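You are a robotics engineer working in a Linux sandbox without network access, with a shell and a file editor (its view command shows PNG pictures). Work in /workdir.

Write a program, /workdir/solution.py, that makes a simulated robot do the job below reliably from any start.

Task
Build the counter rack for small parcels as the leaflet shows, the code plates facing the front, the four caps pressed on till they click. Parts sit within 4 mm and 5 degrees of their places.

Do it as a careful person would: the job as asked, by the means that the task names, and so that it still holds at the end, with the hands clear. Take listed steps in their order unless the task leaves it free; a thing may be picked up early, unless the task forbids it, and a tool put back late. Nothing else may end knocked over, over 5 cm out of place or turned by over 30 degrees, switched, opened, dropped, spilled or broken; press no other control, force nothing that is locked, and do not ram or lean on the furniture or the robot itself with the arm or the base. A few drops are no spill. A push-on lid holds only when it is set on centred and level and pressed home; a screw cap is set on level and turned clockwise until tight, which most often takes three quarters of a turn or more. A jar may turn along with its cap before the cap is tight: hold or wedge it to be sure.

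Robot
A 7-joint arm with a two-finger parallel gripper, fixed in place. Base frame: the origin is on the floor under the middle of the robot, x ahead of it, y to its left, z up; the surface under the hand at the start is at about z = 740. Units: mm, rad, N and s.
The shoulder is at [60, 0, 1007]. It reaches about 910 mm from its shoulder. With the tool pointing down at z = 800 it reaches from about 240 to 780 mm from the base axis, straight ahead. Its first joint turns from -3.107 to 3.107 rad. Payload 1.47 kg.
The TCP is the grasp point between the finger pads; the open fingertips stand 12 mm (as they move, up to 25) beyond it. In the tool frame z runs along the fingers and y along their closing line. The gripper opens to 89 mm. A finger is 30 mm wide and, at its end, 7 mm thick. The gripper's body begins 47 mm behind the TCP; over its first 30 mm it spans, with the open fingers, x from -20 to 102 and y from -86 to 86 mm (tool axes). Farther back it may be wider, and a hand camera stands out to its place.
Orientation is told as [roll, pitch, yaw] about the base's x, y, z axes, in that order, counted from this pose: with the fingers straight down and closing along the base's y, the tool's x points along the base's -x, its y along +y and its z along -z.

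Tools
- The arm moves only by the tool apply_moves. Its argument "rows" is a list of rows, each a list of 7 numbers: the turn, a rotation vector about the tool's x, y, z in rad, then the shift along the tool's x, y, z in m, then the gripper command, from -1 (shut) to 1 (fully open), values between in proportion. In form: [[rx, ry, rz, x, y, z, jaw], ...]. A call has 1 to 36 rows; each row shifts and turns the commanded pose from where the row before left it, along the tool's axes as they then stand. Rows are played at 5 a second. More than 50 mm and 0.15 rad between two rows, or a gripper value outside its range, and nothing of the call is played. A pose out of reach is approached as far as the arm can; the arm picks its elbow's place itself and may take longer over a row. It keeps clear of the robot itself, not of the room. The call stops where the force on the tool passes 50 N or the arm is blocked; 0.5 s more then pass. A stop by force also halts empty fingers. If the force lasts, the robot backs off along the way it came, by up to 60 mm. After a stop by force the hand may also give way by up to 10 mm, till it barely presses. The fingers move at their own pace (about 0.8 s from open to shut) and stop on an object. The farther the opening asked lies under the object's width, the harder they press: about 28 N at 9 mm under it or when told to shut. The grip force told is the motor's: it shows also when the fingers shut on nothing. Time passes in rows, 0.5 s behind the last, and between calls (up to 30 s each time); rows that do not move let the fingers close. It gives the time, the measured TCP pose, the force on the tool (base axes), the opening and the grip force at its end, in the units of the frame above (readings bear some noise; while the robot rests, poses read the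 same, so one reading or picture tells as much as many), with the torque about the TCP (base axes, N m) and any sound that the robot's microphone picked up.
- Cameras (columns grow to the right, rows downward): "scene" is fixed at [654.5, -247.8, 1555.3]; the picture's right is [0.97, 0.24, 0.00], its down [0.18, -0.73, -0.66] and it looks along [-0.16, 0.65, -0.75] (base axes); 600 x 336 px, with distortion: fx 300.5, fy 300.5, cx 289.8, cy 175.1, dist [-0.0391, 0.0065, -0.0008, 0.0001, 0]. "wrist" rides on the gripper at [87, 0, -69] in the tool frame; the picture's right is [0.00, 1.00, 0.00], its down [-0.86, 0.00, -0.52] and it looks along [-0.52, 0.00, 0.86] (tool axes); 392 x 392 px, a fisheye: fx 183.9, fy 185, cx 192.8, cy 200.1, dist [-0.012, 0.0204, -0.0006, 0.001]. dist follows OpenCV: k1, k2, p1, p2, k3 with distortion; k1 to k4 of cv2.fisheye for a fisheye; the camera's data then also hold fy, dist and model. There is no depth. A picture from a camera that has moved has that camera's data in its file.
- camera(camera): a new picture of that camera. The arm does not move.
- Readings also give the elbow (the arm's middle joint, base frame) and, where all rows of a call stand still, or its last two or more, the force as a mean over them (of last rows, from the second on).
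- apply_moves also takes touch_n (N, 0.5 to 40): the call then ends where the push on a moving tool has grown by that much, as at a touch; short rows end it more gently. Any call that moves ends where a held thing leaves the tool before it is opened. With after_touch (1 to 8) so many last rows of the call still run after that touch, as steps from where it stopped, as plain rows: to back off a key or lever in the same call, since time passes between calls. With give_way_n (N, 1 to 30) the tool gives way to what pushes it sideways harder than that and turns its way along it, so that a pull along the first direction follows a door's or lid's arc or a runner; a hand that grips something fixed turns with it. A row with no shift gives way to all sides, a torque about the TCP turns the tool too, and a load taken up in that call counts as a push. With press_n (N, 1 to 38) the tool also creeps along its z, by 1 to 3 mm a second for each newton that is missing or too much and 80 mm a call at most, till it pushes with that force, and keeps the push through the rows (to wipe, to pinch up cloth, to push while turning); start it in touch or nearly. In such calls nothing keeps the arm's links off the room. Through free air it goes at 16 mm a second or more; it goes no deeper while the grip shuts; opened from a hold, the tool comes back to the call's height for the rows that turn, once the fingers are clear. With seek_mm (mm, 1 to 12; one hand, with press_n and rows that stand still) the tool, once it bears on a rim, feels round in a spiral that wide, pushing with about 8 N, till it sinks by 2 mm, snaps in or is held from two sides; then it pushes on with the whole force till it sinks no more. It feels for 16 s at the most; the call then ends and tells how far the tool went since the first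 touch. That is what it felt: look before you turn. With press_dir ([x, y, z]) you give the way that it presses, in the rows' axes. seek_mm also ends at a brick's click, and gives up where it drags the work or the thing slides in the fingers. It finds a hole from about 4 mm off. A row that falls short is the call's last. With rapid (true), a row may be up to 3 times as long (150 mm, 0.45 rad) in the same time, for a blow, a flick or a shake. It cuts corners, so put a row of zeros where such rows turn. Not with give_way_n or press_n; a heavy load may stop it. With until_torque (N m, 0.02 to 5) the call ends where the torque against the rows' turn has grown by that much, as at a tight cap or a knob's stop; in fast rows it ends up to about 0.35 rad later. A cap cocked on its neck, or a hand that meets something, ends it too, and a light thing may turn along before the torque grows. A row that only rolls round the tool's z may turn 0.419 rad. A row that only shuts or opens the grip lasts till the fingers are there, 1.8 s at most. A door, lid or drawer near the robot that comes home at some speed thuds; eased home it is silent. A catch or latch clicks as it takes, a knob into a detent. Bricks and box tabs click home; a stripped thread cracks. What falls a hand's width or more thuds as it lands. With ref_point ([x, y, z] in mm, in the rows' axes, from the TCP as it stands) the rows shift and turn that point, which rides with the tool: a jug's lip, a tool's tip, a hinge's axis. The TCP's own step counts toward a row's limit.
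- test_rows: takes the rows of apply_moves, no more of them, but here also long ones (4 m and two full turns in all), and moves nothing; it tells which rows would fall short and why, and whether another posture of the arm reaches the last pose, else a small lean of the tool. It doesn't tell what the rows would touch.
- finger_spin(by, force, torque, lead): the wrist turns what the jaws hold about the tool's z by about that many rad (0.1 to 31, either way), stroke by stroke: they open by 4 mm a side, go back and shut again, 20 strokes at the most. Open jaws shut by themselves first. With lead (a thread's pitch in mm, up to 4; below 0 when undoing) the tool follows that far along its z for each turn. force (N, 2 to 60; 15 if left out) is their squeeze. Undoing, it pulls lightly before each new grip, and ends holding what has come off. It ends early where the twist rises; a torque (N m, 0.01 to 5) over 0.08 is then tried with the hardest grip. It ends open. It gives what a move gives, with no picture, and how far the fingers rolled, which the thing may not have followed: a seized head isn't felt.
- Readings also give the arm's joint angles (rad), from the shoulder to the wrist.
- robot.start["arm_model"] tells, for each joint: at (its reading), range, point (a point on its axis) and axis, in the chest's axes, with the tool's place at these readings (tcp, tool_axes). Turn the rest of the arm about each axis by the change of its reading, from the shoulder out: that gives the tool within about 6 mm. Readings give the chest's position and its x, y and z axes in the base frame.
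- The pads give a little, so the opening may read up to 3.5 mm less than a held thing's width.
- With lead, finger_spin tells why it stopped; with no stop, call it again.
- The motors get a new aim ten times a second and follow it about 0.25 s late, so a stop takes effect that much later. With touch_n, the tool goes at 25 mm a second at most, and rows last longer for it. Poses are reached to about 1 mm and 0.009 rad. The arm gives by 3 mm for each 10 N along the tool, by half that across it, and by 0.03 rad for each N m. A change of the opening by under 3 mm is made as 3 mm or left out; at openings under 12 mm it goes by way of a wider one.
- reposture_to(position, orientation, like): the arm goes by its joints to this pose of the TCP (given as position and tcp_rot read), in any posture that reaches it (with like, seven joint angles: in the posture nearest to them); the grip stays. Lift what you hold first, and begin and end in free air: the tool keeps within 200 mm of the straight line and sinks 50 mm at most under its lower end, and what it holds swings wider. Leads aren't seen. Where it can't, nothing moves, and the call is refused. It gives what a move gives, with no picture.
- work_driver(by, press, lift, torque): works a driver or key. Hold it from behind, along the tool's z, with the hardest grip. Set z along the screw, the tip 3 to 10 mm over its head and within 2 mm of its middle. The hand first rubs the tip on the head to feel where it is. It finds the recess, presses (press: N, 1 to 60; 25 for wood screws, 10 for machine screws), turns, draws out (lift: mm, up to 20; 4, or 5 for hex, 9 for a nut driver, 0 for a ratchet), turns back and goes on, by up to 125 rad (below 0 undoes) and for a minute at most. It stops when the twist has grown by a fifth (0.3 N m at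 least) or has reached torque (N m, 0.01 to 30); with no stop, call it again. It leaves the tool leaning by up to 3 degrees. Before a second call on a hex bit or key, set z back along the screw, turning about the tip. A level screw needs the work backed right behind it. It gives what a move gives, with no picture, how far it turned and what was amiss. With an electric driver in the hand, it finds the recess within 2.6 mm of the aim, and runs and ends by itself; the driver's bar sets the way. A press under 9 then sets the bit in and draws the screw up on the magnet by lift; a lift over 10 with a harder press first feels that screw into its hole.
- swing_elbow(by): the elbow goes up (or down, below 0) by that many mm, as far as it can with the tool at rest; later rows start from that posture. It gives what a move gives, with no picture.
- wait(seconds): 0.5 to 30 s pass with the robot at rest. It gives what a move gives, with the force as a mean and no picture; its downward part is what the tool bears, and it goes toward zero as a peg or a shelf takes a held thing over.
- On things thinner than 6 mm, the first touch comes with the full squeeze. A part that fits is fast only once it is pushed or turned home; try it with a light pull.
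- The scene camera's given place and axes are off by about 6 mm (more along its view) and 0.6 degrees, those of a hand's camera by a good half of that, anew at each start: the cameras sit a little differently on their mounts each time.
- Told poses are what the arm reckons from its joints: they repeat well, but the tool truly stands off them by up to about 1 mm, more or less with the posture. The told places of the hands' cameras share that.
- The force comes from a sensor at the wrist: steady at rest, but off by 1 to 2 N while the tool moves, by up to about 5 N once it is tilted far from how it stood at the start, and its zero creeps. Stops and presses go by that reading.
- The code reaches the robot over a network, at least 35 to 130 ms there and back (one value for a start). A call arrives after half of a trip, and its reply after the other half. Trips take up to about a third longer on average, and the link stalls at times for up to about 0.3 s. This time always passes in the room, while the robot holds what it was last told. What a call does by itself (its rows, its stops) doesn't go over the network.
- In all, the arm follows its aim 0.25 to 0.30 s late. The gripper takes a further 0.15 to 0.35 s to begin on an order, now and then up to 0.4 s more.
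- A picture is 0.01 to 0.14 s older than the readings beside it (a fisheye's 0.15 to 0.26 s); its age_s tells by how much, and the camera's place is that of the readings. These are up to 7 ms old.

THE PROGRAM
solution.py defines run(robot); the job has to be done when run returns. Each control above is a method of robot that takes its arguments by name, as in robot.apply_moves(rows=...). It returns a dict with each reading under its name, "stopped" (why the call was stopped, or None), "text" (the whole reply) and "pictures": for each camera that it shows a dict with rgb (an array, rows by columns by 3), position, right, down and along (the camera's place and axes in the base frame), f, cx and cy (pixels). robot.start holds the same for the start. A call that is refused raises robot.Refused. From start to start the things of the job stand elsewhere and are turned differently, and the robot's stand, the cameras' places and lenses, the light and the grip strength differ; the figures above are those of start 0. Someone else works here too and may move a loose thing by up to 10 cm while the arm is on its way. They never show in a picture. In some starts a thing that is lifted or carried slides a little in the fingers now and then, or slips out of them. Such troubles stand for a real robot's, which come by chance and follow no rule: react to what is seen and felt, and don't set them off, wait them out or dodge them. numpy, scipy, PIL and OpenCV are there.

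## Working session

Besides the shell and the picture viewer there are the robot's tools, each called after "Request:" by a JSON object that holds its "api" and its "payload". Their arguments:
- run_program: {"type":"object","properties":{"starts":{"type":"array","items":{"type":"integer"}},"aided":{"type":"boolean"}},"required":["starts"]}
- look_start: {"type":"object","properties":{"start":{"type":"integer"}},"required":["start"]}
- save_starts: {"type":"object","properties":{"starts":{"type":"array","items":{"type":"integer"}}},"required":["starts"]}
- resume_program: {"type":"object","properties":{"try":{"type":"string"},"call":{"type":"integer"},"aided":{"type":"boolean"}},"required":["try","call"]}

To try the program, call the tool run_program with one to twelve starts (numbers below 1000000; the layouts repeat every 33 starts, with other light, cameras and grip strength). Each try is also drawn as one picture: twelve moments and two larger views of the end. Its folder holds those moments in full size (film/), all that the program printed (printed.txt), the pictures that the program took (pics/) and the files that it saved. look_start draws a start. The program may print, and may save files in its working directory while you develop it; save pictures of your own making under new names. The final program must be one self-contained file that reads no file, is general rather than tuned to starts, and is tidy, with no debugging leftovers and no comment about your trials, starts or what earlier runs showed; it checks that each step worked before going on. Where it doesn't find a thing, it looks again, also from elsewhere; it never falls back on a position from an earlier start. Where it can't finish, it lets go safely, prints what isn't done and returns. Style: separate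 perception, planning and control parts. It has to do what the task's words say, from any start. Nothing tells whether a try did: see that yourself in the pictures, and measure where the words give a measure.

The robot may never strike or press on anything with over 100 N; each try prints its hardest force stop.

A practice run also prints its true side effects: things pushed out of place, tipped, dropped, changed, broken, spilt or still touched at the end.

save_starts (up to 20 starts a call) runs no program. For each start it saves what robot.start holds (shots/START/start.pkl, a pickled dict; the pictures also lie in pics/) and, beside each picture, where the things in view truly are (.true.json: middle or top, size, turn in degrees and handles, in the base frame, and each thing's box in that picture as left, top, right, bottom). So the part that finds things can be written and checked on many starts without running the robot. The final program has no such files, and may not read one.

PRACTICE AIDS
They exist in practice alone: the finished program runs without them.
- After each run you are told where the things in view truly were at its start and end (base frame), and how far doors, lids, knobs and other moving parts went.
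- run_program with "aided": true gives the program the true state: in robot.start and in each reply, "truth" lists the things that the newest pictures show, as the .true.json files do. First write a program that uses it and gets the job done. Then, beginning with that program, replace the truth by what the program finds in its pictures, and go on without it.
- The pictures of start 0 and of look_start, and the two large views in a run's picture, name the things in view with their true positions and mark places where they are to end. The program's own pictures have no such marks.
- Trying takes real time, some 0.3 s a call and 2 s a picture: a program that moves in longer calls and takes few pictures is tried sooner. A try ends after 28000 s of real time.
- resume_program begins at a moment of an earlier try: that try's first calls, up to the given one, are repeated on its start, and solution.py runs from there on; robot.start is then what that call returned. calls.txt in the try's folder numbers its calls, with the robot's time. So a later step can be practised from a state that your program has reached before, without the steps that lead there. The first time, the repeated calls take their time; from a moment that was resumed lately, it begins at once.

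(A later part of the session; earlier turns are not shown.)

```bash
cd /workdir; cat src/65_layout*; cat src/80_job*
```

```text
# ======================================================================================
# Planning: room on the table
# ======================================================================================


class Layout:
    """Decides whether the base and the loose parts can stay where they are, where else they can go, and how."""

    FARTHEST_POST, NEAREST_POST = 706.0, 280.0
    EASY_COST = 11.0

    def __init__(self, planner, scene):
        self.planner, self.scene, self.random = planner, scene, np.random.default_rng(0)

    def radii(self, points):
        return np.linalg.norm(points[..., :2] - self.planner.kinematics.shoulder[:2], axis=-1)

    def room(self, bodies):
        """A function that tells how far points are from the bodies and from the table's edge."""
        step = int(TopMap.CELL / Relief.CELL)
        free = (Relief(bodies, 0).top[::step, ::step] <= TABLE_Z) & (self.scene.table > 0)
        distance = cv2.distanceTransform(free.astype(np.uint8), cv2.DIST_L2, 5) * TopMap.CELL
        return functools.partial(map_at, distance)

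    def base_place(self, base):
        """The nearest pose for the base with all its posts in easy reach, and the parts that lie in its way."""
        posts = np.array([(i * POST_X, j * POST_Y, 0) for i, j in CORNERS])

        def in_reach(at, margin):
            radii = self.radii(apply(at, posts))
            return radii.max() < self.FARTHEST_POST - margin and radii.min() > self.NEAREST_POST + margin

        if in_reach(base.pose, 0):
            return base.pose, []
        loose, foot = self.scene.loose(), base.shape.skin[base.shape.skin[:, 2] == 0]
        room = self.room(self.scene.without(base, *self.scene.load(base), *loose))
        spare = min(10, room(apply(base.pose, foot)).min())
        options = []
        for shift in itertools.product(range(-140, 141, 7), range(-140, 141, 7), [0]):
            at = shifted(base.pose, shift)
            if in_reach(at, 10) and room(apply(at, foot)).min() >= spare:
                local = [apply(inverse(at), apply(part.pose, part.shape.skin))[:, :2] for part in loose]
                blocking = [part for part, points in zip(loose, local)
                            if (np.abs(points) < base.shape.high[:2] + 8).all(1).any()]
                options.append((np.linalg.norm(shift) + 60 * len(blocking), at, blocking))
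        return min(options, key=lambda option: option[0])[1:] if options else (base.pose, [])

    def turns(self, steps, base, at):
        """For each loose part, its seat and the bodies that will stand about when its turn comes."""
        bodies, turns = self.scene.without(base) + [Body(BASE, at)], {}
        spare = [body for body in bodies if body.carrier is not base]
        for step in steps:
            part = next((body for body in spare if body.kind is step.kind), None)
            if step.part is None and part is not None:
                if part.carrier is None:
                    turns[part] = Place(step.kind, None, at @ step.seat), bodies
                spare.remove(part)
                bodies = [body for body in bodies if body is not part] + [Body(step.kind, at @ step.seat)]
        return turns

    def awkward(self, part, seat, later):
        return self.planner.grasp(part, part.kind.grips, seat, later)[1] is None

    def table_places(self, part, bodies, count=14):
        """Roomy places on the table in easy reach, for each way in which the part can lie."""
        room = self.room([body for body in bodies if body is not part])
        spots = np.stack(np.meshgrid(*(np.arange(low, low + size, 20) for low, size in zip(MAP_CORNER, MAP_SIZE)), [0]), -1)
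        spots = spots.reshape(-1, 3)
        spots = spots[(room(spots) > 25) & (self.radii(spots) > 300) & (self.radii(spots) < 700)]
        remote = np.linalg.norm((spots - part.middle)[:, :2], axis=1) / 20 + np.abs(self.radii(spots) - 480) / 10
        places = []
        for lie in part.kind.lies:
            options, chosen = [], []
            for rotation in turn(np.outer(np.arange(24) * np.pi / 12, Z)) @ lie:
                points = (part.shape.skin - part.shape.middle) @ rotation.T
                spare = room(spots[:, None] + points[::3]).min(1)
                options += [(cost, pose(spot + Z * (TABLE_Z - points[:, 2].min()), rotation))
                            for cost, spot in zip((remote - np.minimum(spare, 60))[spare > 14], spots[spare > 14])]
            for _, at in sorted(options, key=lambda option: option[0]):
                if len(chosen) < count and all(np.dot(gap(at, other), (1 / 70, 1.5)) > 1 for other in chosen):
                    chosen.append(at)
            places += [Place(part.kind, None, at @ pose(-part.shape.middle)) for at in chosen]
        return places

    def holder_places(self, part):
        """The free slots, pockets and sockets that take the part; a divider can also stand on either end."""
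        tray, stand, depth = self.scene.of(TRAY)[0], self.scene.of(STAND)[0], TRAY_TOP - TRAY_DECK
        places = []
        if part.kind is DIVIDER:
            stances = [np.eye(4)] + [pose((0, 23 * side, 50), turn(X * QUARTER * side)) for side in (-1, 1)]
            places = [Place(DIVIDER, tray, seat @ stance, depth) for _, seat in CONTENTS[TRAY] for stance in stances]
        elif part.kind is POST:
            places = [Place(POST, stand, seat, STAND_TOP - STAND_DECK) for _, seat in CONTENTS[STAND]]
        elif part.kind in (GREEN_PLATE, PURPLE_PLATE):
            places = [Place(part.kind, tray, flat_pose(x, y, TRAY_DECK, yaw), depth)
                      for x, y in TRAY_POCKETS for yaw in (0, np.pi)]
        relief = Relief([body for body in self.scene.without(part) if body.kind in KIT], 4)
        return [place for place in places if relief.clearance(place.target, part.shape.skin) > 0]

    def landings(self, part):
        """The poses of a part that has fallen straight down, or nearly so, without turning over."""
        relief, foot = Relief(self.scene.bodies, 0), np.r_[part.middle[:2], apply(part.pose, part.shape.corners)[..., 2].min()]
        steps = [np.array([x, y, 0]) for x in (0, -9, 9) for y in (0, -9, 9)]
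        return [shifted(part.pose, step - Z * max(0.0, relief.heights(foot + step))) for step in steps]

    def rests(self, part):
        return self.holder_places(part) + self.table_places(part, self.scene.bodies)

    def next_grasp(self, part, goal, by_rests):
        """The cost and the grasp for a part's next move: to its goal, or to a rest on the way there."""
        kind, bodies = part.kind, self.scene.bodies
        cost, grasp = self.planner.grasp(part, kind.grips, goal, bodies)
        if cost < self.EASY_COST:
            return cost, grasp
        return self.planner.grasp(part, kind.grips + kind.handles, goal, bodies, self.rests(part) if by_rests else ())

    def stroke(self, part):
        """The tool pose and the shift that slide a hemmed-in part furthest into the open, or None."""
        others, points = self.scene.without(part), apply(part.pose, part.shape.skin)
        level, near, tight = Relief(others, 0, ceiling=points[:, 2].max()), Relief(others, 14), Relief(others, 2)
        on_table, sunk = self.room([]), min(0.0, level.heights(points).min())
        size, options = part.shape.high - part.shape.low, []
        for way in turn(np.outer(np.arange(24) * np.pi / 12, Z)) @ unit(part.pose[:3, size.argmax()] * [1, 1, 0] + 1e-6):
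            for distance in range(5, 125, 5):
                moved = points + way * distance
                if level.heights(moved).min() < sunk - 2 or on_table(moved).min() < 20:
                    break
                hemmed = (map_at(near.top, moved) > TABLE_Z) & (near.heights(moved) < 4)
                if distance % 20 == 0:
                    options.append((hemmed.mean() + distance / 500 + self.random.uniform(0, 0.1), way * distance))
        for _, shift in sorted(options, key=lambda option: option[0])[:30]:
            tool = self.planner.fingertip(part, shift, tight)
            if tool is not None:
                return tool, shift
        return None

    def free_place(self, part, seat, later):
        """A place on the table that the part can be taken to now, and to its seat from later; None: there is none."""
        others = [body for body in later if body is not part]
        for place in self.table_places(part, others + self.scene.bodies, 20):
            if (lean_of(place.seat) < 0.1 and not self.awkward(Body(part.kind, place.seat), seat, others)
                    and self.planner.grasp(part, part.kind.grips + part.kind.handles, place, self.scene.bodies)[1]):
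                return place
        return None

# ======================================================================================
# Control: the job
# ======================================================================================


class Trouble(Exception):
    """A step did not go as planned."""


class Job:
    """Builds the rack, step by step."""

    TURNS_PER_STEP = 16
    SURE_MERIT, FAIR_MERIT = 0.75, 0.5

    def __init__(self, robot):
        self.arm = Arm(robot)
        self.planner = Planner(Kinematics(robot.start))
        self.scene = Scene()
        self.layout = Layout(self.planner, self.scene)
        self.steps, self.strays = [], []
        self.held = self.grasp = None
        self.plates_read = self.parts_found = self.surveyed = False
        self.overviews = self.failed_puts = 0

    @property
    def base(self):
        return self.scene.of(BASE)[0]

    @property
    def open_steps(self):
        return [step for step in self.steps if not step.part]

    # ---- moving -------------------------------------------------------------------------

    def hand_points(self, sag=0.0):
        """Points all over the hand and what it holds, also as that would hang after a slide."""
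        points = hand_shape(round(max(self.arm.opening, self.arm.jaw))).skin
        if not self.held:
            return points
        held = apply(self.held.pose, self.held.shape.skin)
        return np.r_[points, held, held - sag * self.arm.aim[2, :3]]

    def let_go(self):
        """Notes that the held part no longer rides with the hand, and returns it."""
        part, self.held = self.held, None
        part.pose, part.held = self.arm.tool @ part.pose, False
        return part

    def feel(self, tools, **options):
        """Moves, and makes sure that the part is still in the hand; returns why the arm stopped, or None."""
        stopped = self.arm.follow(tools, **options)
        if self.held and (self.arm.opening < self.grasp.grip.width / 2 or "left the tool" in (stopped or "")):
            lost = self.let_go()
            self.scene.lose(lost)
            self.arm.set_jaw(self.grasp.opening)
            self.arm.follow([shifted(self.arm.aim, Z * 50)], step=12)
            raise Trouble(f"the {lost.kind.name} slipped out of the fingers")
        return stopped

    def move(self, tools, **options):
        stopped = self.feel(tools, **options)
        if stopped:
            raise Trouble(f"the arm was stopped: {stopped}")

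    def way_to(self, goal, room):
        """The poses that lead to the goal, or to that much room over it; if it can be, high enough for a part to slide."""
        for sag in (min(self.grasp.depth, 25), 0) if self.held else (0,):
            points = self.hand_points(sag)
            end = Relief(self.scene.bodies, room).lifted(goal, points, room) if room else goal
            legs = self.planner.route(self.arm.aim, end, self.scene.bodies, points)
            if legs is not None:
                return [tool for leg in legs for tool in leg + leg[-1:]]
        raise Trouble("there is no free way for the arm")

    def straighten(self):
        """Brings the elbow back up if it has swung aside, and the arm into its usual posture, in free air."""
        arm, planner = self.arm, self.planner
        if arm.elbow_aside and not arm.turned_over:
            arm.raise_elbow()
        if arm.turned_over:
            high = planner.tools([planner.state(arm.aim)[0], 460, 1090, np.pi, 0, 0])[0]
            for _ in range(8):
                if not self.feel(self.way_to(high, 80)) or gap(arm.tool, high)[0] < 50:
                    return arm.take_posture(planner.kinematics.solve([arm.aim])[0][0])

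    def travel(self, goal, room=None):
        """Goes to the goal; once more if the arm turns over on the way."""
        for _ in range(2):
            self.straighten()
            stopped = self.feel(self.way_to(goal, room))
            if not self.arm.turned_over or stopped not in (None, OUT_OF_REACH):
                break
        if stopped:
            raise Trouble(f"the arm was stopped: {stopped}")

    def look_from(self, tool, room=None):
        self.travel(tool, room)
        return self.arm.look()

    def look_from_each(self, tools, room, least):
        """Pictures from as many of the poses as the arm can get to."""
        views = []
        for tool in tools:
            with contextlib.suppress(Trouble):
                views.append(self.look_from(tool, room))
        if len(views) < least:
            raise Trouble("the arm cannot get a view")
        return views

    def look_round(self, point, height):
        """Pictures of a point from four sides, with the hand at least that high."""
        bearing, radius = self.planner.state(pose(point, FINGERS_DOWN))[:2]
        states = [[bearing, np.clip(radius, 320, 620), height, np.pi + yaw, 0, 0] for yaw in (-2.3, -0.8, 0.8, 2.3)]
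        return self.look_from_each(self.planner.tools(states), 22, 2)

    def back_off(self):
        """Takes the hand, or what it holds, straight out of whatever it is near."""
        arm = self.arm
        if not self.held and self.grasp and arm.jaw == 0:
            arm.set_jaw(self.grasp.opening)
        way = Z if self.held else -arm.aim[:3, 2]
        lift = np.clip(8 - Relief(self.scene.bodies, 4).clearance(arm.aim, self.hand_points()), 0, 110 if self.held else 50)
        self.feel([shifted(arm.aim, way * lift)], step=10)

    # ---- finding ------------------------------------------------------------------------

    def overview(self):
        """Pictures straight down from an arc over the table; each overview takes another arc than the last."""
        radius, height, lead = ((500, 1150, 0), (560, 1140, -8), (460, 1170, -16))[self.overviews % 3]
        self.overviews += 1
        bearings = np.radians(np.array([-28, 2, 32, 60, 88]) + lead)
        if self.planner.kinematics.bearing(self.arm.aim) > bearings[2]:
            bearings = bearings[::-1]
        tools = self.planner.tools([[bearing, radius, height, np.pi / 2, 0.54, 0] for bearing in bearings])
        return self.look_from_each(tools @ pose(-CAMERA_MOUNT[:3, 3]), None, 4)

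    def survey(self):
        """Finds everything on the table afresh."""
        scene = self.scene
        if not self.held:
            self.arm.jaw = MAX_OPENING
        top = TopMap(self.overview(), scene.table)
< truncated lines 290-351 >
...ess.middle)
                    yield self.examine(guess, last, overview, likely)
            views = overview + self.look_round(last.middle, 1010) if radius < 2000 else views

    def examine(self, guess, last, overview, likely):
        """Looks at a guessed part from all round; returns the merit and the part as it is then found."""
        scene = self.scene
        scene.bodies.append(guess)
        try:
            views = self.look_round(guess.middle, guess.middle[2] + 95)
        finally:
            scene.bodies.remove(guess)
        hunt = Hunt(views + nearest_views(overview, guess), guess.kind, scene.bodies, scene.table)
        found = hunt.parts(guess.middle, guess.shape.size / 2 + 20, likely + [guess.pose])
        return hunt.right_way_round(found[0][1], last) if found else (0, None)

    # ---- taking a part ------------------------------------------------------------------

    def plan(self, part, goal):
        """The grasp for the next move of a part to its goal; a part that is hemmed in is slid into the open first."""
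        grasp = self.layout.next_grasp(part, goal, goal in self.steps)[1]
        if grasp is not None:
            return grasp
        stroke = self.layout.stroke(part) if goal in self.steps and part.carrier is None else None
        if stroke is None:
            raise Trouble(f"the {part.kind.name} cannot be gripped where it is")
        self.slide(part, *stroke)

    def slide(self, part, tool, shift):
        """Draws a part along under the shut fingertips; it then has to be found anew."""
        arm = self.arm
        arm.jaw, self.grasp = 0, None
        self.travel(tool @ pose(-Z * Planner.HOVER))
        self.move([tool @ pose(-Z * 10)], step=15)
        arm.follow([tool @ pose(Z * 8)], step=3, touch_n=2)
        start = arm.tool
        arm.follow([shifted(arm.aim, shift)], step=4, press_n=3, press_dir=(-arm.aim[2, :3]).tolist(), touch_n=12)
        part.pose = shifted(part.pose, (arm.tool - start)[:3, 3] * [1, 1, 0])
        self.scene.lose(part)
        arm.aim = arm.tool
        self.move([arm.aim @ pose(-Z * Planner.HOVER)], step=12)
        raise Trouble(f"the {part.kind.name} was hemmed in")

    def approach(self, part, goal):
        """Brings the open hand over the part and looks at it from there."""
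        for _ in range(3):
            self.grasp, before = self.plan(part, goal), part.pose
            self.arm.jaw = self.grasp.opening
            view = self.look_from(self.grasp.withdrawn(part.pose, Planner.HOVER))
            if not self.scene.track([view], part):
                self.doubt(part, "is not where it was seen")
            if part.kind in KIT:
                weigh_flips([view], self.scene.bodies, part)
            distance, angle = gap(before, part.pose)
            if distance < 5 and angle < 0.06:
                return
        self.doubt(part, "does not keep still")

    def doubt(self, part, what):
        """Gives up what was known of a part, so that it is looked for anew."""
        if part.kind in KIT:
            self.scene.lose(part)
        raise Trouble(f"the {part.kind.name} {what}")

    def grip(self, part, goal):
        """Shuts the fingers on the part; at the edges of a flat one they first feel for what it lies on."""
        self.approach(part, goal)
        arm, grasp, width = self.arm, self.grasp, self.grasp.grip.width
        tool = part.pose @ grasp.tool
        self.move([grasp.withdrawn(part.pose, 8)], step=20)
        free = not arm.follow([tool], step=5, touch_n=5) or gap(arm.tool, tool)[0] < 3.5
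        if free and grasp.grip.on_edges:
            growth = fingertip_reach(width) - fingertip_reach(grasp.opening)
            arm.follow([tool @ pose(Z * (growth + 4))], step=1, touch_n=3)
            arm.follow([arm.aim @ pose(-Z * growth)], step=2)
        if free:
            arm.set_jaw(0)
        if not (free and max(width - 4, width / 2) < arm.opening < width + 2.5):
            self.planner.failures.append(tool)
            arm.set_jaw(grasp.opening)
            arm.follow([grasp.withdrawn(part.pose, 25)], step=10)
            self.doubt(part, "did not come between the fingers")

    def take(self, part, goal):
        """Grips and lifts the part, and sets it back if it is caught or slides to the fingertips."""
        arm = self.arm
        self.grip(part, goal)
        lift = self.planner.rise(part.shape, part.pose, Relief(self.scene.without(part), 8)) + 4
        start = arm.aim
        part.pose = self.grasp.hold = self.grasp.between_pads(inverse(arm.tool) @ part.pose)
        part.held, part.carrier, self.held, self.failed_puts = True, None, part, 0
        self.strays.append(part)
        caught = self.feel([shifted(start, Z * lift)], step=12, touch_n=10)
        slid = refine_held(arm.look(), self.scene.bodies, part, self.grasp)
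        if caught or slid > 3 and bite_of(part, self.grasp, -arm.tool[2, :3]) < 6:
            self.planner.failures += [start] * bool(caught)
            self.feel([start], step=5, touch_n=4)
            self.release(self.grasp.opening)
            self.doubt(part, "was caught" if caught else "slid in the fingers")

    def release(self, opening):
        """Opens the fingers and draws them back."""
        arm, grasp = self.arm, self.grasp
        if self.held:
            self.let_go()
        arm.set_jaw(opening)
        self.move([arm.aim @ pose(-Z * (grasp.depth + 25) / np.cos(grasp.tilt))], step=15)

    # ---- putting a part in a place ------------------------------------------------------

    def align(self, place, views):
        """Fits the holder and the held part in the pictures; returns the tool pose that seats the part."""
        part, bodies = self.held, self.scene.bodies
        if place.holder and not self.scene.track(views, place.holder, STANDING):
            raise Trouble(f"the {place.holder.kind.name} is not where it was seen")
        if place.supports:
            fit(views, bodies, [Freedom([support.part], SEATED) for support in place.supports])
        refine_held(views[-1], bodies, part, self.grasp)
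        return place.target @ self.grasp.symmetry @ inverse(part.pose)

    def put(self, place):
        """Brings the held part over a place by sight and lowers it by feel."""
        arm, part = self.arm, self.held
        seat = place.target @ self.grasp.symmetry
        goal, rise = seat @ inverse(part.pose), self.planner.rise(part.shape, seat, Relief(self.scene.bodies, 8))
        aside = goal[:3, 1] * -np.sign(goal[:2, 1] @ goal[:2, 3]) * 30
        views = [self.look_from(shifted(goal, Z * rise + aside), 12)]
        goal = self.align(place, views)
        self.move([shifted(goal, Z * max(rise, arm.aim[2, 3] - goal[2, 3]))], step=15)
        for offset in ((0, 0), (0, 0), (0, 1.2), (0, -1.2), (1.5, 0), (-1.5, 0)):
            self.feel([shifted(goal, Z * (place.entry + 6))], step=5, touch_n=4)
            goal = self.align(place, views + [arm.look()]) @ pose((*offset, 0))
            self.feel([shifted(goal, Z * (place.entry + 4))], step=5, touch_n=4)
            if self.lower(place, goal) or not place.holder:
                return
            self.move([shifted(arm.aim, Z * max(4, goal[2, 3] + place.entry + 6 - arm.aim[2, 3]))], step=10)
        if place in self.steps:
            raise Trouble(f"the {part.kind.name} does not go into its place")
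        self.lower(place, goal)

    def lower(self, place, goal):
        """Lowers the held part by feel; returns whether it went in, allowing for a slide in the fingers."""
        arm = self.arm
        arm.heard = ""
        for force, pace in ((3, 4), (12, 2)):
            self.feel([shifted(goal, -Z * 7)], step=pace, touch_n=force)
            height = arm.tool[2, 3] - goal[2, 3]
            if height < 2 or height > place.entry - 1.5:
                break
        inside = height < np.clip(place.entry - 3, 3.5, max(3.5, self.grasp.depth))
        if inside and place.kind is CAP and place.holder and "snap" not in arm.heard:
            self.feel([shifted(goal, -Z * 25)], step=2, touch_n=22)
        return inside

    def check(self, place, part):
        """Looks whether the part that was let go sits in its place."""
        part.pose, view = place.target @ self.grasp.symmetry, self.arm.look()
        if place in self.steps:
            rack = Freedom([self.base] + self.scene.load(self.base), SETTLED)
            seen = fit([view], self.scene.bodies, [Freedom([part], SEATED), rack])[0] > 0.3 and place.holds(part)
        else:
            part.carrier = place.holder if lean_of(part.pose) < 0.1 else None
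            seen = self.scene.track([view], part)
        if not seen:
            self.doubt(part, "does not sit where it was put")
        if part.leads[1:].min() < 0.5:
            weigh_flips(self.look_round(part.middle, part.middle[2] + 95), self.scene.bodies, part)

    def deliver(self):
        """Leaves the held part in the place that its grasp leads to."""
        part, place = self.held, self.grasp.place
        self.failed_puts += 1
        self.put(place)
        self.release(self.grasp.release)
        self.check(place, part)

    def park(self):
        """Leaves the held part wherever it can rest, to be looked at anew."""
        part, rests = self.held, self.layout.rests(Body(self.held.kind, self.arm.tool @ self.held.pose))
        self.planner.redirect(self.grasp, rests, self.scene.bodies)
        self.deliver()
        self.doubt(part, "was put by")

    def press(self, step, cap):
        """Presses a cap that sits on its post with the shut fingertips, till it clicks or proves to be home."""
        arm = self.arm
        self.grasp = grasp = self.planner.grasp(cap, CAP_TOP, step, self.scene.bodies)[1]
        if grasp is None:
            raise Trouble("the cap cannot be reached")
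        arm.jaw, arm.heard, home = 0, "", step.target @ step.nearest_symmetry(cap)
        self.travel(grasp.withdrawn(home, 20))
        self.feel([shifted(home @ grasp.tool, Z * 12), shifted(home @ grasp.tool, -Z * 15)], step=2, touch_n=24)
        height = (arm.tool - home @ grasp.tool)[2, 3]
        self.move([shifted(arm.aim, Z * 30)], step=10)
        if "snap" not in arm.heard and abs(height) > 2:
            self.doubt(cap, "does not click home")

    # ---- making room --------------------------------------------------------------------

    def set_aside(self, part, seat, later):
        """Moves a part to a free place, if there is one, from which it can be taken to its seat when its turn comes."""
        place = self.layout.free_place(part, seat, later)
        if place:
            self.take(part, place)
            self.deliver()

    def make_room(self):
        """Draws the base into easy reach, and sets aside what would be out of reach when its turn comes."""
        base = self.base
        at, blocking = self.layout.base_place(base)
        goal = Place(BASE, None, at)
        if at is not base.pose and self.planner.grasp(base, BASE.grips, goal, self.scene.bodies)[1]:
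            for part in blocking:
                self.set_aside(part, *self.layout.turns(self.steps, base, at)[part])
            self.grip(base, goal)
            self.move([self.arm.aim, shifted(self.arm.aim, np.r_[(at - base.pose)[:2, 3], 0])], step=4)
            self.scene.move(base, at)
            self.release(self.grasp.release)
            if not self.scene.track([self.arm.look()], base):
                raise Trouble("the base is not where it was drawn")
        for part in self.layout.turns(self.steps, base, base.pose):
            seat, later = self.layout.turns(self.steps, base, base.pose)[part]
            if part.kind is not self.open_steps[0].kind and self.layout.awkward(part, seat, later):
                self.set_aside(part, seat, later)

    # ---- the whole job ------------------------------------------------------------------

    def choose(self, step):
        """The part for a step: one that has been handled or has strayed, or else the easiest to take."""
        spare = [part for part in self.scene.of(step.kind) if part.carrier is not self.base]
        if not spare or step.kind in self.scene.missing() and step.kind in self.scene.last_seen:
            raise Trouble(f"a {step.kind.name} was not found")
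        strays = [part for part in spare if part in self.strays]
        return strays[-1] if strays else min(
            spare, key=lambda part: np.linalg.norm(part.middle - self.base.middle) / 500
            + self.planner.grasp(part, part.kind.grips, step, self.scene.bodies)[0])

    def advance(self, step):
        """Makes one move towards a step; the step is done when its part sits in its place."""
        part = self.held or self.choose(step)
        self.arm.heard = ""
        if self.held and self.failed_puts > 1:
            self.park()
        elif self.held or not step.holds(part):
            if not self.held:
                self.take(part, step)
            self.deliver()
        if part.kind is step.kind and step.holds(part):
            if part.kind is CAP and "snap" not in self.arm.heard:
                self.press(step, part)
            step.part, step.symmetry, part.carrier = part, step.nearest_symmetry(part), self.base

    def build(self):
        """Works through the steps; after any trouble it backs off, looks at everything again and goes on."""
        turns = collections.Counter()
        while (self.open_steps or not self.steps) and turns[len(self.open_steps)] < self.TURNS_PER_STEP:
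            turns[len(self.open_steps)] += 1
            try:
                if not self.surveyed:
                    self.back_off()
                    self.survey()
                    if not self.held:
                        self.make_room()
                    self.surveyed = True
                self.advance(self.open_steps[0])
            except (Trouble, self.arm.robot.Refused) as trouble:
                print(f"Looking again: {trouble}.")
                self.surveyed = False

    def finish(self):
        """Leaves the hand empty and clear of the rack, and tells how far the job got."""
        for action in (self.back_off, lambda: self.held and self.park(), self.set_down, self.back_off,
                       lambda: self.travel(self.planner.tools([0.7, 380, 1080, np.pi, 0, 0])[0])):
            with contextlib.suppress(Trouble, self.arm.robot.Refused):
                action()
        if self.steps and not self.open_steps:
            print("The rack is built.")
        else:
            print("Not fitted: " + (", ".join(step.kind.name for step in self.open_steps) or "any part") + ".")

    def set_down(self):
        """Lowers what the hand still holds onto whatever is under it, and lets go."""
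        if self.held:
            self.feel([shifted(self.arm.aim, Z * (TABLE_Z - self.arm.aim[2, 3]))], step=5, touch_n=4)
            self.release(self.grasp.opening)


def run(robot):
    job = Job(robot)
    job.build()
    job.finish()
```

```bash
cd /workdir; sed -n 138,215p src/80_job.py; cat src/70_arm.py; cat dev/t_res.py; cat dev/drop.py
```

```text
    def survey(self):
        """Finds everything on the table afresh."""
        scene = self.scene
        if not self.held:
            self.arm.jaw = MAX_OPENING
        top = TopMap(self.overview(), scene.table)
        for kind in scene.find_holders(top):
            if not scene.of(kind):
                raise Trouble(f"the {kind.name} was not found")
        scene.table = top.table
        if not self.steps:
            top = TopMap(top.views + self.calibrate(top.views), scene.table)
            scene.find_holders(top)
            self.steps = leaflet_steps(self.base)
        if not self.plates_read:
            self.read_plates()
        if self.parts_found:
            scene.confirm_loose(top)
        else:
            scene.find_parts(top)
        self.parts_found = True
        for kind in scene.missing() if not self.held else ():
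            self.hunt(kind, top.views)

    def calibrate(self, overview):
        """Looks at the base from all round to learn the camera's mount and which side is the front."""
        base, around = self.base, self.scene.without(self.base)
        views = self.look_round(base.middle, 860)
        calibrate(views + nearest_views(overview, base), around, base)
        sides = [Body(BASE, base.pose @ side) for side in (np.eye(4), HALF_TURN)]
        base.pose = max(sides, key=lambda side: fit(views, around, [Freedom([side], STANDING)])[0]).pose
        calibrate(views + nearest_views(overview, base), around, base)
        if min(fit([view], around, [Freedom([Body(BASE, base.pose)], SETTLED)])[0] for view in views) < GOOD_SHARE:
            self.arm.mount[:] = 0
            raise Trouble("the base is not where it was seen")
        return views

    def read_plates(self):
        """Looks at the faces of the code plates in the tray."""
        tray = self.scene.of(TRAY)[0]
        tools = [tray.pose @ flat_pose(0, TRAY_POCKETS[0][1], 130, yaw) @ pose(rotation=FINGERS_DOWN)
                 for yaw in (QUARTER, -QUARTER)]
        view = self.look_from(tools[self.planner.strain(tools).argmin()])
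        if not (self.scene.track([view], tray) and self.scene.read_plates(view, tray)):
            raise Trouble("the code plates were not made out")
        self.plates_read = True

    def hunt(self, kind, overview):
        """Looks for a part that may lie anywhere and anyhow, till a find is sure; else it takes the likeliest."""
        merit, part = 0, None
        for find in self.finds(kind, overview):
            merit, part = max((merit, part), find, key=lambda entry: entry[0])
            if merit > self.SURE_MERIT:
                break
        if merit > self.FAIR_MERIT:
            self.scene.bodies.append(part)
            self.strays.append(part)

    def finds(self, kind, overview):
        """Examines the places where a part seems to be: as seen from afar first, then from over where it was last."""
        scene, views = self.scene, overview
        last = scene.last_seen.get(kind, self.base)
        places = self.layout.holder_places(Body(kind, np.eye(4))) + [step for step in self.open_steps[:1] if step.kind is kind]
        likely, tried = [place.target for place in places] + self.layout.landings(last) * (last.kind is kind), []
        for radius in (220, 2000):
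            for merit, guess in Hunt(views, kind, scene.bodies, scene.table).parts(last.middle, radius, likely)[:6]:
                if merit > 0.3 and all(np.linalg.norm(guess.middle - spot) > 40 for spot in tried):
                    tried.append(guess.middle)
                    yield self.examine(guess, last, overview, likely)
            views = overview + self.look_round(last.middle, 1010) if radius < 2000 else views

    def examine(self, guess, last, overview, likely):
        """Looks at a guessed part from all round; returns the merit and the part as it is then found."""
        scene = self.scene
        scene.bodies.append(guess)
        try:
            views = self.look_round(guess.middle, guess.middle[2] + 95)

# ======================================================================================
# Control: the arm and the hand
# ======================================================================================

OUT_OF_REACH = "out of reach"


class Arm:
    """Moves the tool through poses and takes pictures, all in the frame of the wrist camera."""

    def __init__(self, robot):
        self.robot = robot
        self.reading = robot.start
        self.mount = np.zeros(6)
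        self.offsets = []
        self.heard = ""
        self.jaw = self.opening
        self.view_of(robot.start["pictures"]["wrist"])
        self.aim = self.tool

    @property
    def offset(self):
        """From the arm's own reckoning to the one that goes with its pictures."""
        return np.median(self.offsets[-9:], axis=0)

    @property
    def tool(self):
        rotation = Rotation.from_euler("xyz", self.reading["tcp_rot"]).as_matrix() @ FINGERS_DOWN
        return pose(self.reading["position"] + self.offset, rotation)

    @property
    def opening(self):
        return self.reading["grip_width"]

    @property
    def elbow_aside(self):
        return abs(self.reading["joint angles"][2]) > 1.0

    @property
    def turned_over(self):
        """Whether the shoulder or the wrist is in its mirror posture, which is near their ends and reckons worse."""
        return abs(self.reading["joint angles"][2]) > 1.4 or abs(self.reading["joint angles"][4]) > 2.3

    @property
    def force(self):
        return np.array(self.reading.get("mean force", self.reading["force"]))

    def view_of(self, picture):
        view = View(picture, self.opening, self.mount)
        self.offsets.append(view.tool[:3, 3] - self.reading["position"])
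        return view

    def look(self):
        before = self.offset
        view = self.view_of(self.robot.camera(camera="wrist")["pictures"]["wrist"])
        self.aim = shifted(self.aim, self.offset - before)
        return view

    def note(self, reply):
        self.reading = reply
        self.heard += " " + str(reply.get("heard", ""))
        return reply["stopped"]

    def raise_elbow(self):
        self.note(self.robot.swing_elbow(by=200))
        self.aim = self.tool

    def take_posture(self, joints):
        """Goes over to other joint angles that give the same tool pose."""
        self.note(self.robot.reposture_to(position=self.reading["position"], orientation=self.reading["tcp_rot"],
                                          like=joints.tolist()))
        self.aim = self.tool

    def follow(self, tools, step=45.0, rest=1, **options):
        """Goes through the poses, at most `step` mm a row; returns why it stopped, or None."""
        path = [self.aim]
        for tool in tools:
            start = path[-1]
            distance, angle = gap(start, tool)
            count = int(np.ceil(max(distance / step, angle / 0.14, 1e-6)))
            path += [between(start, tool, (k + 1) / count) for k in range(count)]
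        path += [path[-1]] * rest
        for first in range(0, len(path) - 1, 36):
            leg = path[first:first + 37]
            twists = [twist_between(a, b) for a, b in zip(leg, leg[1:])]
            jaw = float(np.clip(2 * self.jaw / MAX_OPENING - 1, -1, 1))
            rows = [[*twist[3:].tolist(), *(twist[:3] / 1000).tolist(), jaw] for twist in twists]
            stopped = self.note(self.robot.apply_moves(rows=rows, **options))
            if stopped or OUT_OF_REACH in self.reading["text"]:
                self.aim = self.tool
                return stopped or OUT_OF_REACH
            self.aim = between(leg[-1], self.tool, 0.4 if np.linalg.norm(self.force) < 2 else 0)
        return None

    def set_jaw(self, opening):
        self.jaw = opening
        self.follow([], rest=5)

# usage: t_res.py RUN:hunt# ... -> what the planner would do with the found part
src=open('/workdir/dev/hv.py').read();exec(src[:src.rindex("if __name__")])
def setup(r,i):
    H,V,B,T=hunt_state(r,int(i));d=glob.glob(f'/workdir/runs/{r}*')[0];L=loadlog(d+'/log.pkl')
    sc=Scene();sc.bodies=B;sc.table=T;base=sc.of(BASE)[0];steps=leaflet_steps(base)
    for t in steps:
        for b in B:
            if b.kind is t.kind and b.carrier is None and gap(base.pose@t.seat,b.pose)[0]<6:t.part=b;b.carrier=base;t.symmetry=min(t.kind.symmetries,key=lambda y:gap(base.pose@t.seat@y,b.pose)[1]);break
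    part=Body(KINDS[H['kind']],H.get('final',H['found'][0][1]));B.append(part)
    P=Planner(Kinematics(L[0][2]));return sc,[t for t in steps if not t.part][0],P,Layout(P,sc),part
def tell(lay,part,step):
    t=time.time();c,g=lay.next_grasp(part,step,True)
    if g is None:print(part.kind.name,part.middle,part.pose[2,:3],'NONE %.1fs'%(time.time()-t),'rests',len(lay.rests(part)),'stroke',(lambda k:k and (k[0][:3,3],k[0][:3,2],k[1]))(lay.stroke(part)),'%.1fs'%(time.time()-t));return
    pl=g.place;print(part.kind.name,part.middle.round(),part.pose[2,:3],'at',g.grip.at[:3,3].round(1),'w %.1f tilt %.0f depth %.1f open %d slant %.0f'%(g.grip.width,np.degrees(g.tilt),g.depth,g.opening,np.degrees(np.arccos(-(part.pose@g.tool)[2,2]))),'->','GOAL' if pl is step else pl.holder.kind.name if pl.holder else 'table',(pl.target@g.symmetry)[2,:3],'cost %.1f %.1fs'%(c,time.time()-t));return g
if __name__=='__main__':
    for a in sys.argv[1:]:
        sc,step,P,lay,part=setup(*a.split(':'));tell(lay,part,step)

# ---- forced drops (practice only) ----
_DROP=globals().get('_DROP',dict(p=0.35,kinds=None,seed=0))
_D=dict(armed=False,seen=set())
_travel=Job.travel
def _trav(s,goal,room=None):
    n=len(s.open_steps)
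    if s.held and s.grasp.place in s.steps and n not in _D['seen']:
        _D['seen'].add(n)
        rng=_D.setdefault('rng',np.random.default_rng(int(abs(s.base.pose[0,3])/7)+_DROP['seed']))
        if rng.random()<_DROP['p'] and (not _DROP['kinds'] or any(k in s.held.kind.name for k in _DROP['kinds'])):_D['armed']=True
    try:return _travel(s,goal,room)
    finally:_D['armed']=False
Job.travel=_trav
_ga=_Rec.__getattr__
def _ga2(s,name):
    f=_ga(s,name)
    if name!='apply_moves' or not _D['armed']:return f
    def call(rows,**kw):
        _D['armed']=False;j=_G['job'];k=int(_D['rng'].integers(0,max(1,len(rows)-3)))
        rows=[list(r) for r in rows[:k+3]]
        for r in rows[k:]:r[6]=float(np.clip(2*(j.grasp.grip.width+10)/89-1,-1,1))
        f(rows=rows,**kw);r=dict(f(rows=[[0]*6+[rows[-1][6]]]*2+[[0]*6+[-1]]*5))
        r['stopped']='the held thing left the tool';_p('FORCED DROP',j.held.kind.name,np.array(r['position']))
        return r
    return call
_Rec.__getattr__=_ga2
```

```bash
cd /workdir; cat src/20_parts.py; cat src/55_steps.py
```

```text
# ======================================================================================
# The kit and the hand. Each part has its origin in the middle of its foot, x along the rack,
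# y towards the rack's back and z up, as it sits in the finished rack.
# ======================================================================================

TABLE = (92, 106, 86)
LILAC = (118, 116, 128)
RED = (137, 52, 43)
WHITE = (160, 160, 160)
STEEL = (165, 163, 160)
BLUE = (38, 56, 86)
YELLOW = (145, 112, 28)
GREEN = (66, 115, 80)
PURPLE = (78, 52, 95)
BROWN = (95, 79, 70)
CREAM = (185, 182, 164)
DARK = (54, 55, 55)

POST_X, POST_Y = 125.2, 62.2
CORNERS = list(itertools.product((-1, 1), repeat=2))
DECK, SOCKET_TOP, SLOT_TOP = 16.0, 44.0, 26.5
LOWER_SLOTS, UPPER_SLOTS = (-56.25, 0.0, 56.25), (-38.0, 38.0)
BASE_POCKET_Y, BEAM_POCKET_Y = -74.2, -12.2
POST_LENGTH, COLLAR_TOP = 175.0, 84.0
BEAM_HEIGHT, LEDGE_TOP, POCKET_FLOOR, POCKET_TOP = 26.0, 16.0, 3.0, 13.2
PANEL_DECK, PANEL_HEIGHT = 8.2, 19.0
CAP_HEIGHT, CAP_DEPTH = 14.5, 10.0
TRAY_DECK, TRAY_TOP, STAND_DECK, STAND_TOP = 5.0, 14.5, 5.0, 27.5
TRAY_SLOTS = (-80.0, -40.0, 0.0, 40.0, 80.0)
TRAY_POCKETS = ((-52.0, -115.3), (52.0, -115.3))
STAND_SOCKETS = [(26.0 * i, 28.0 * j) for i, j in CORNERS]
MAX_OPENING = 89.0


def base_blocks():
    blocks = block(142, 82, (0, DECK - 0.4), LILAC)
    for i, j in CORNERS:
        blocks += tube(i * POST_X, j * POST_Y, (10.2, 10.2), 2.5, (DECK - 0.4, SOCKET_TOP), LILAC)
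    for x in LOWER_SLOTS:
        blocks += tube(x, 0, (3.2, 52.2), 2.4, (DECK - 0.4, SLOT_TOP), LILAC)
    return blocks + tube(0, BASE_POCKET_Y, (33.6, 3.4), 2.0, (DECK - 0.4, 25.8), LILAC)


def sleeve_blocks(height, colour):
    return [b for x in (-POST_X, POST_X) for b in tube(x, 0, (8.9, 8.9), 3.0, (0, height), colour)]


def beam_blocks(colour):
    """A bar with a sleeve at each end and a ledge for the shelf on its +y side."""
    return (sleeve_blocks(BEAM_HEIGHT, colour) + block(113.3, 5.9, (0.2, BEAM_HEIGHT - 0.2), colour)
            + block(113.3, (5.9, 13), (12.5, LEDGE_TOP - 0.2), colour))


def front_beam_blocks():
    return beam_blocks(RED) + tube(0, BEAM_POCKET_Y, (33.7, 2.95), 2.0, (0.4, POCKET_TOP), LILAC)


def panel_blocks():
    ribs = [b for x in UPPER_SLOTS for b in tube(x, 0, (3.1, 52), 2.6, (PANEL_DECK, PANEL_HEIGHT), LILAC)]
    return block(112.2, 55.3, (0, 3), LILAC, foot_inset=(3, 3)) + block(112.2, 55.3, (3, PANEL_DECK), LILAC) + ribs


def post_blocks():
    return bevelled(8, 8, POST_LENGTH, STEEL, (3, 3)) + block(11, 11, (COLLAR_TOP - 2, COLLAR_TOP), STEEL)


def wire_back_blocks():
    blocks = sleeve_blocks(33.5, BLUE) + block(30, 4, (32, 52), BLUE)
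    blocks += block(113.3, 1.7, (3, 6.5), BLUE) + block(110, 0.9, (26.5, 28.3), BLUE)
    for side in (-1, 1):
        blocks += block((30 * side, 112 * side), 1.7, (48.5, 52), BLUE)
        blocks += block((108.5 * side, 112 * side), 1.7, (6.5, 48.5), BLUE)
    for x in range(-100, 101, 20):
        blocks += block((x - 0.9, x + 0.9), 0.9, (6.5, 48.5), BLUE)
    return blocks


def plate_blocks(colour):
    """A code plate, with its label on the -y face."""
    return bevelled(32, 1.95, 36, colour, (1.8, 0)) + block(26.5, (-2.0, -1.95), (14, 32), WHITE)


def divider_blocks():
    return (block(1.5, 50, (0, 1.5), YELLOW, foot_inset=(0, 1.5)) + block(1.5, 50, (1.5, 42), YELLOW)
            + block(1.5, 50, (42, 46), YELLOW, top_inset=(0, 4)))


def cap_blocks():
    return (tube(0, 0, (8.3, 8.3), 3.2, (0, CAP_DEPTH), DARK) + block(11.5, 11.5, (CAP_DEPTH, 13.3), DARK)
            + block(11.5, 11.5, (13.3, CAP_HEIGHT), DARK, top_inset=(1.2, 1.2)))


def tray_blocks():
    blocks = block(97.6, (-139.5, 60), (0, TRAY_DECK), BROWN)
    for x in TRAY_SLOTS:
        blocks += tube(x, 0, (3.6, 53.5), 2.2, (TRAY_DECK, TRAY_TOP), BROWN)
    for x, y in TRAY_POCKETS:
        blocks += tube(x, y, (35, 4.2), 2.2, (TRAY_DECK, TRAY_TOP), BROWN)
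    return blocks


def stand_blocks():
    blocks = block(46, 48, (0, STAND_DECK), BROWN)
    for x, y in STAND_SOCKETS:
        blocks += tube(x, y, (10.7, 10.7), 3.3, (STAND_DECK, STAND_TOP), BROWN)
    return blocks


def placed_blocks(blocks, places):
    return [(apply(at, corners), colour) for at in places for corners, colour in blocks]


def leaflet_blocks():
    strips = [b for z in range(0, 297, 27) for b in block(210, 1.5, (z, z + 27), CREAM)]
    return placed_blocks(strips, [pose(rotation=turn(X * -0.47))])


class Grip:
    """A place for the fingers: a point on the part's surface, with z out of it and y along the closing line."""

    def __init__(self, point, across, width, depths, out=Z, on_edges=False):
        self.at = pose(point, np.c_[np.cross(across, out), across, out])
        self.width, self.depths, self.on_edges = width, depths, on_edges


def card_handles(along, length, height, thickness):
    """Grips for a flat part that has tumbled: by its faces from any edge, and by its edges from either face."""
    normal, grips = np.cross(Z, along), []
    for side in (-1, 1):
        face = normal * side * thickness / 2
        grips += [Grip(along * station + Z * height * (side > 0), normal, thickness, (20, 9), Z * side)
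                  for station in np.linspace(-1, 1, 3) * (length / 2 - 18)]
        grips += [Grip(face + along * station + Z * height / 2, Z, height, (thickness - 1.2,), normal * side, True)
                  for station in np.linspace(-1, 1, 7) * (length / 2 - 8)]
        for level in (height / 2, height - 12):
            grips.append(Grip(along * side * length / 2 + Z * level, normal, thickness, (20, 9), along * side))
            if length < MAX_OPENING - 15:
                grips.append(Grip(face + Z * level, along, length, (thickness - 1.2,), normal * side, True))
    return grips


def sleeve_handles(levels, depth):
    """Grips on a sleeve's shoulder, closing along the part, by which it can be rolled over."""
    return [Grip((x, side * 11.9, level), X, 23.8, (depth,), Y * side)
            for x in (-POST_X, POST_X) for side in (-1, 1) for level in levels]


class Kind:
    """A kind of thing: its shape, the turns that leave it the same, and how it can be gripped and laid down.

    `grips` suit it as it comes and `handles` serve where they do not; `lies` are turns in which it stays on a table;
    `flips` are the turns after which it takes up much the same room: none, foot up, end for end, and both.
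    """

    def __init__(self, name, blocks, turns=1, grips=(), handles=(), lies=(0 * X,), stencil=None, piece=6.0, holes=()):
        self.name, self.shape, self.grips, self.handles = name, Shape(blocks, piece, holes), list(grips), list(handles)
        self.symmetries = [flat_pose(0, 0, 0, 2 * np.pi * k / turns) for k in range(turns)]
        self.lies = [turn(vector) for vector in lies]
        centre = pose(Z * self.shape.middle)
        self.flips = [centre @ pose(rotation=turn(axis * np.pi)) @ inverse(centre)
                      for axis in (0 * X, X, Z, Y)[:4 if turns == 1 else 2]]
        self.stencil = stencil or [b for b in blocks if b[1] == blocks[0][1]]


def beam_kind(name, blocks):
    handles = [Grip((x, side * 5.9, BEAM_HEIGHT / 2), Z, BEAM_HEIGHT, (13,), Y * side)
               for x in (0, -50, 50, -90, 90) for side in (-1, 1)]
    handles += [Grip((x, 0, 0), Y, 11.8, (11,), -Z) for x in (-55, 55, -90, 90)]
    handles += [Grip((x, 0, BEAM_HEIGHT), Y, 11.8, (8.5,)) for x in (-55, 55, -90, 90)]
    return Kind(name, blocks, 1, [Grip((x, 0, BEAM_HEIGHT), Y, 11.8, (8.5,)) for x in (0, -25, 25)],
                handles + sleeve_handles((3, BEAM_HEIGHT - 3), 5.2), (0 * X, X * QUARTER, -X * QUARTER))


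def plate_kind(name, colour):
    return Kind(name, plate_blocks(colour), 1, [Grip((0, 0, 36), Y, 3.9, (22, 16, 9))], card_handles(X, 64, 36, 3.9),
                (X * QUARTER, -X * QUARTER))


BASE = Kind("base", base_blocks(), 1, [Grip((x, 0, SLOT_TOP), X, 11.2, (9,)) for x in LOWER_SLOTS])
FRONT_BEAM, REAR_BEAM = beam_kind("front beam", front_beam_blocks()), beam_kind("rear beam", beam_blocks(WHITE))
GREEN_PLATE, PURPLE_PLATE = plate_kind("green code plate", GREEN), plate_kind("purple code plate", PURPLE)
PANEL = Kind("shelf panel", panel_blocks(), 2, [Grip((x, 0, PANEL_HEIGHT), X, 11.4, (9,)) for x in UPPER_SLOTS])
POST = Kind("post", post_blocks(), 4, [Grip(Z * POST_LENGTH, across, 16, (48, 34)) for across in (X, Y)],
            [Grip(side * 8 + Z * z, np.cross(Z, side), 16, (14,), side) for side in SIDES for z in (20, 45, 125, 155)]
            + [Grip(0 * Z, across, 16, (34,), -Z) for across in (X, Y)], [X * QUARTER],
            holes=[(side * 8 + Z * z, side) for side in SIDES for z in range(26, 159, 12)])
WIRE_BACK = Kind("wire back", wire_back_blocks(), 2, [Grip((x, 0, 52), Y, 8, (19,)) for x in (0, -15, 15)],
                 [Grip((x, 0, 33.5), Y, 23.8, (22,)) for x in (-POST_X, POST_X)] + sleeve_handles((25,), 9)
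                 + [Grip((x, side * 4, 27.5), Z, 49, (11,), Y * side) for x in (0, -60, 60) for side in (-1, 1)],
                 (0 * X, X * QUARTER))
DIVIDER = Kind("divider", divider_blocks(), 2,
               [Grip((0, y, 46), X, 3.1, (31, 22)) for y in (0, -20, 20)], card_handles(Y, 100, 46, 3.1), [Y * QUARTER])
CAP = Kind("cap", cap_blocks(), 4, [Grip(Z * CAP_HEIGHT, across, 23, (11.5,)) for across in (X, Y)],
           [Grip(side * 11.5 + Z * CAP_HEIGHT / 2, across, width, (15,), side)
            for side in SIDES for across, width in ((np.cross(Z, side), 23), (Z, CAP_HEIGHT))]
           + [Grip(side * offset + Z * CAP_HEIGHT * (end > 0), np.cross(Z, side), 23, (12.5,), Z * end)
              for side in SIDES for offset, end in ((0, -1), (11.5, -1), (11.5, 1))], (0 * X, X * QUARTER), piece=4.0)
CAP_TOP = [Grip(Z * CAP_HEIGHT, across, 0, (0.01,)) for across in (X, Y)]

TRAY = Kind("tray", tray_blocks(), stencil=block(97, (-139, -60), (0, 8), BROWN) + block(85, 52, (5, 50), YELLOW))
STAND = Kind("stand", stand_blocks(), 2, stencil=block(46, 48, (0, STAND_TOP), BROWN))
TRESTLE = Kind("trestle", block((-75.5, -64.5), 45, (0, 14.8), BROWN) + block((64.5, 75.5), 45, (0, 14.8), BROWN)
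               + block(64.5, 8, (0, 4), BROWN), 2)
LEAFLET = Kind("leaflet", leaflet_blocks(), piece=12.0,
               stencil=block(208, (0, 30), (0, 1), CREAM) + block(240, (-30, 0), (0, 1), TABLE)
               + block((215, 240), 30, (0, 1), TABLE) + block((-240, -215), 30, (0, 1), TABLE))
HOLDERS = (BASE, LEAFLET, TRAY, STAND)
KIT = {PANEL: 1, FRONT_BEAM: 1, REAR_BEAM: 1, WIRE_BACK: 1, POST: 4, DIVIDER: 5, GREEN_PLATE: 1, PURPLE_PLATE: 1, CAP: 4}
CONTENTS = {TRAY: [(DIVIDER, flat_pose(x, 0, TRAY_DECK)) for x in TRAY_SLOTS],
            STAND: [(POST, flat_pose(x, y, STAND_DECK)) for x, y in STAND_SOCKETS]}


def fingertip_reach(opening):
    """How far the fingertips stand beyond the TCP."""
    return np.interp(opening, (0, 30, 44, 67, MAX_OPENING), (25, 25, 24, 19.8, 12.5))


@functools.cache
def hand_shape(opening):
    """Fingers, links, body, camera and wrist in the tool frame."""
    tip, inner = fingertip_reach(opening), opening / 2
    blocks = (block(21, 52, (-77, -47), WHITE) + block(38, 54, (-150, -77), WHITE)
              + block(50, 50, (-290, -150), WHITE) + block((-58, -38), 30, (-135, -77), DARK)
              + block((72, 104), 22, (-105, -49), DARK) + block((38, 72), 10, (-135, -85), DARK))
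    for side in (-1, 1):
        for near, far, thickness in ((0, 20, 7), (20, 36, 10), (36, 43, 13), (43, 56, 19)):
            blocks += block(15, (side * inner, side * (inner + thickness)), (tip - far, tip - near), DARK)
        blocks += block(18, (side * inner, side * (inner + 34)), (-47, min(tip - 56, -44)), DARK)
        blocks += block(18, (side * 52, side * max(inner + 42, 66)), (-100, -47), DARK)
    return Shape(blocks, piece=8.0)


class Body:
    """A thing at a pose: in the base frame or, while it is held, in the tool frame.

    `leads` tell, for each flip of its kind, how much the evidence so far favours this pose over the flipped one.
    """

    def __init__(self, kind, at, held=False, shape=None, carrier=None):
        self.kind, self.shape, self.pose, self.held, self.carrier = kind, shape or kind.shape, at, held, carrier
        self.leads = np.array([0, np.inf, np.inf, np.inf])[:len(kind.flips) if kind else 1]

    @property
    def middle(self):
        return apply(self.pose, self.shape.middle)

# ======================================================================================
# Planning: the leaflet's steps
# ======================================================================================


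class Place:
    """Where a part can sit: a seat in a holder's frame, or on the bare table if there is no holder.

    `entry` is how far above its seat the part first meets what guides it; `supports` are places whose parts carry it.
    """

    def __init__(self, kind, holder, seat, entry=0.0, supports=()):
        self.kind, self.holder, self.seat, self.entry, self.supports = kind, holder, seat, entry, supports
        self.part, self.symmetry = None, np.eye(4)

    @property
    def target(self):
        """The seat in the base frame, carried along with its supports as they truly stand."""
        seat = self.holder.pose @ self.seat if self.holder else self.seat
        if not self.supports:
            return seat
        ought, stand = [], []
        for support in self.supports:
            low, high = support.kind.shape.low, support.kind.shape.high
            anchors = [(x, y, high[2]) for x in (low[0], high[0]) for y in (low[1], high[1])]
            ought += list(apply(self.holder.pose @ support.seat, anchors))
            stand += list(apply(support.part.pose @ inverse(support.symmetry), anchors))
        ought, stand = np.array(ought), np.array(stand)
        a, b = ((points - points.mean(0)) @ [1, 1j, 0] for points in (ought, stand))
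        return flat_pose(*stand.mean(0), np.angle(np.vdot(a, b))) @ shifted(seat, -ought.mean(0))


    def nearest_symmetry(self, part):
        return min(self.kind.symmetries, key=lambda symmetry: gap(self.target @ symmetry, part.pose)[1])

    def holds(self, part):
        """Whether the part sits here."""
        distance, angle = gap(self.target @ self.nearest_symmetry(part), part.pose)
        return distance < 4.5 and angle < 0.07


def leaflet_steps(base):
    """The places of the rack's parts in the order of the leaflet."""
    def step(kind, position, entry, supports=(), yaw=0.0):
        return Place(kind, base, flat_pose(*position, yaw), entry, supports)

    beam_z = DECK + COLLAR_TOP
    shelf_z, top_z = beam_z + LEDGE_TOP, DECK + POST_LENGTH
    lower = [step(GREEN_PLATE, (0, BASE_POCKET_Y, DECK), 10)]
    lower += [step(DIVIDER, (x, 0, DECK), SLOT_TOP - DECK) for x in LOWER_SLOTS]
    posts = {(i, j): step(POST, (i * POST_X, j * POST_Y, DECK), SOCKET_TOP - DECK) for i, j in CORNERS}
    front_posts, rear_posts = ([posts[i, j] for i in (-1, 1)] for j in (-1, 1))
    front = step(FRONT_BEAM, (0, -POST_Y, beam_z), top_z - beam_z, front_posts)
    rear = step(REAR_BEAM, (0, POST_Y, beam_z), top_z - beam_z, rear_posts, np.pi)
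    panel = step(PANEL, (0, 0, shelf_z), BEAM_HEIGHT - LEDGE_TOP, [front, rear])
    upper = [step(PURPLE_PLATE, (0, BEAM_POCKET_Y - POST_Y, beam_z + POCKET_FLOOR), POCKET_TOP - POCKET_FLOOR, [front])]
    upper += [step(DIVIDER, (x, 0, shelf_z + PANEL_DECK), PANEL_HEIGHT - PANEL_DECK, [panel]) for x in UPPER_SLOTS]
    back = step(WIRE_BACK, (0, POST_Y, beam_z + BEAM_HEIGHT), top_z - beam_z - BEAM_HEIGHT, rear_posts)
    caps = [step(CAP, (i * POST_X, j * POST_Y, top_z - CAP_DEPTH), CAP_DEPTH, [posts[i, j]]) for i, j in CORNERS]
    return [*lower, *posts.values(), rear, front, panel, *upper, back, *caps]
```

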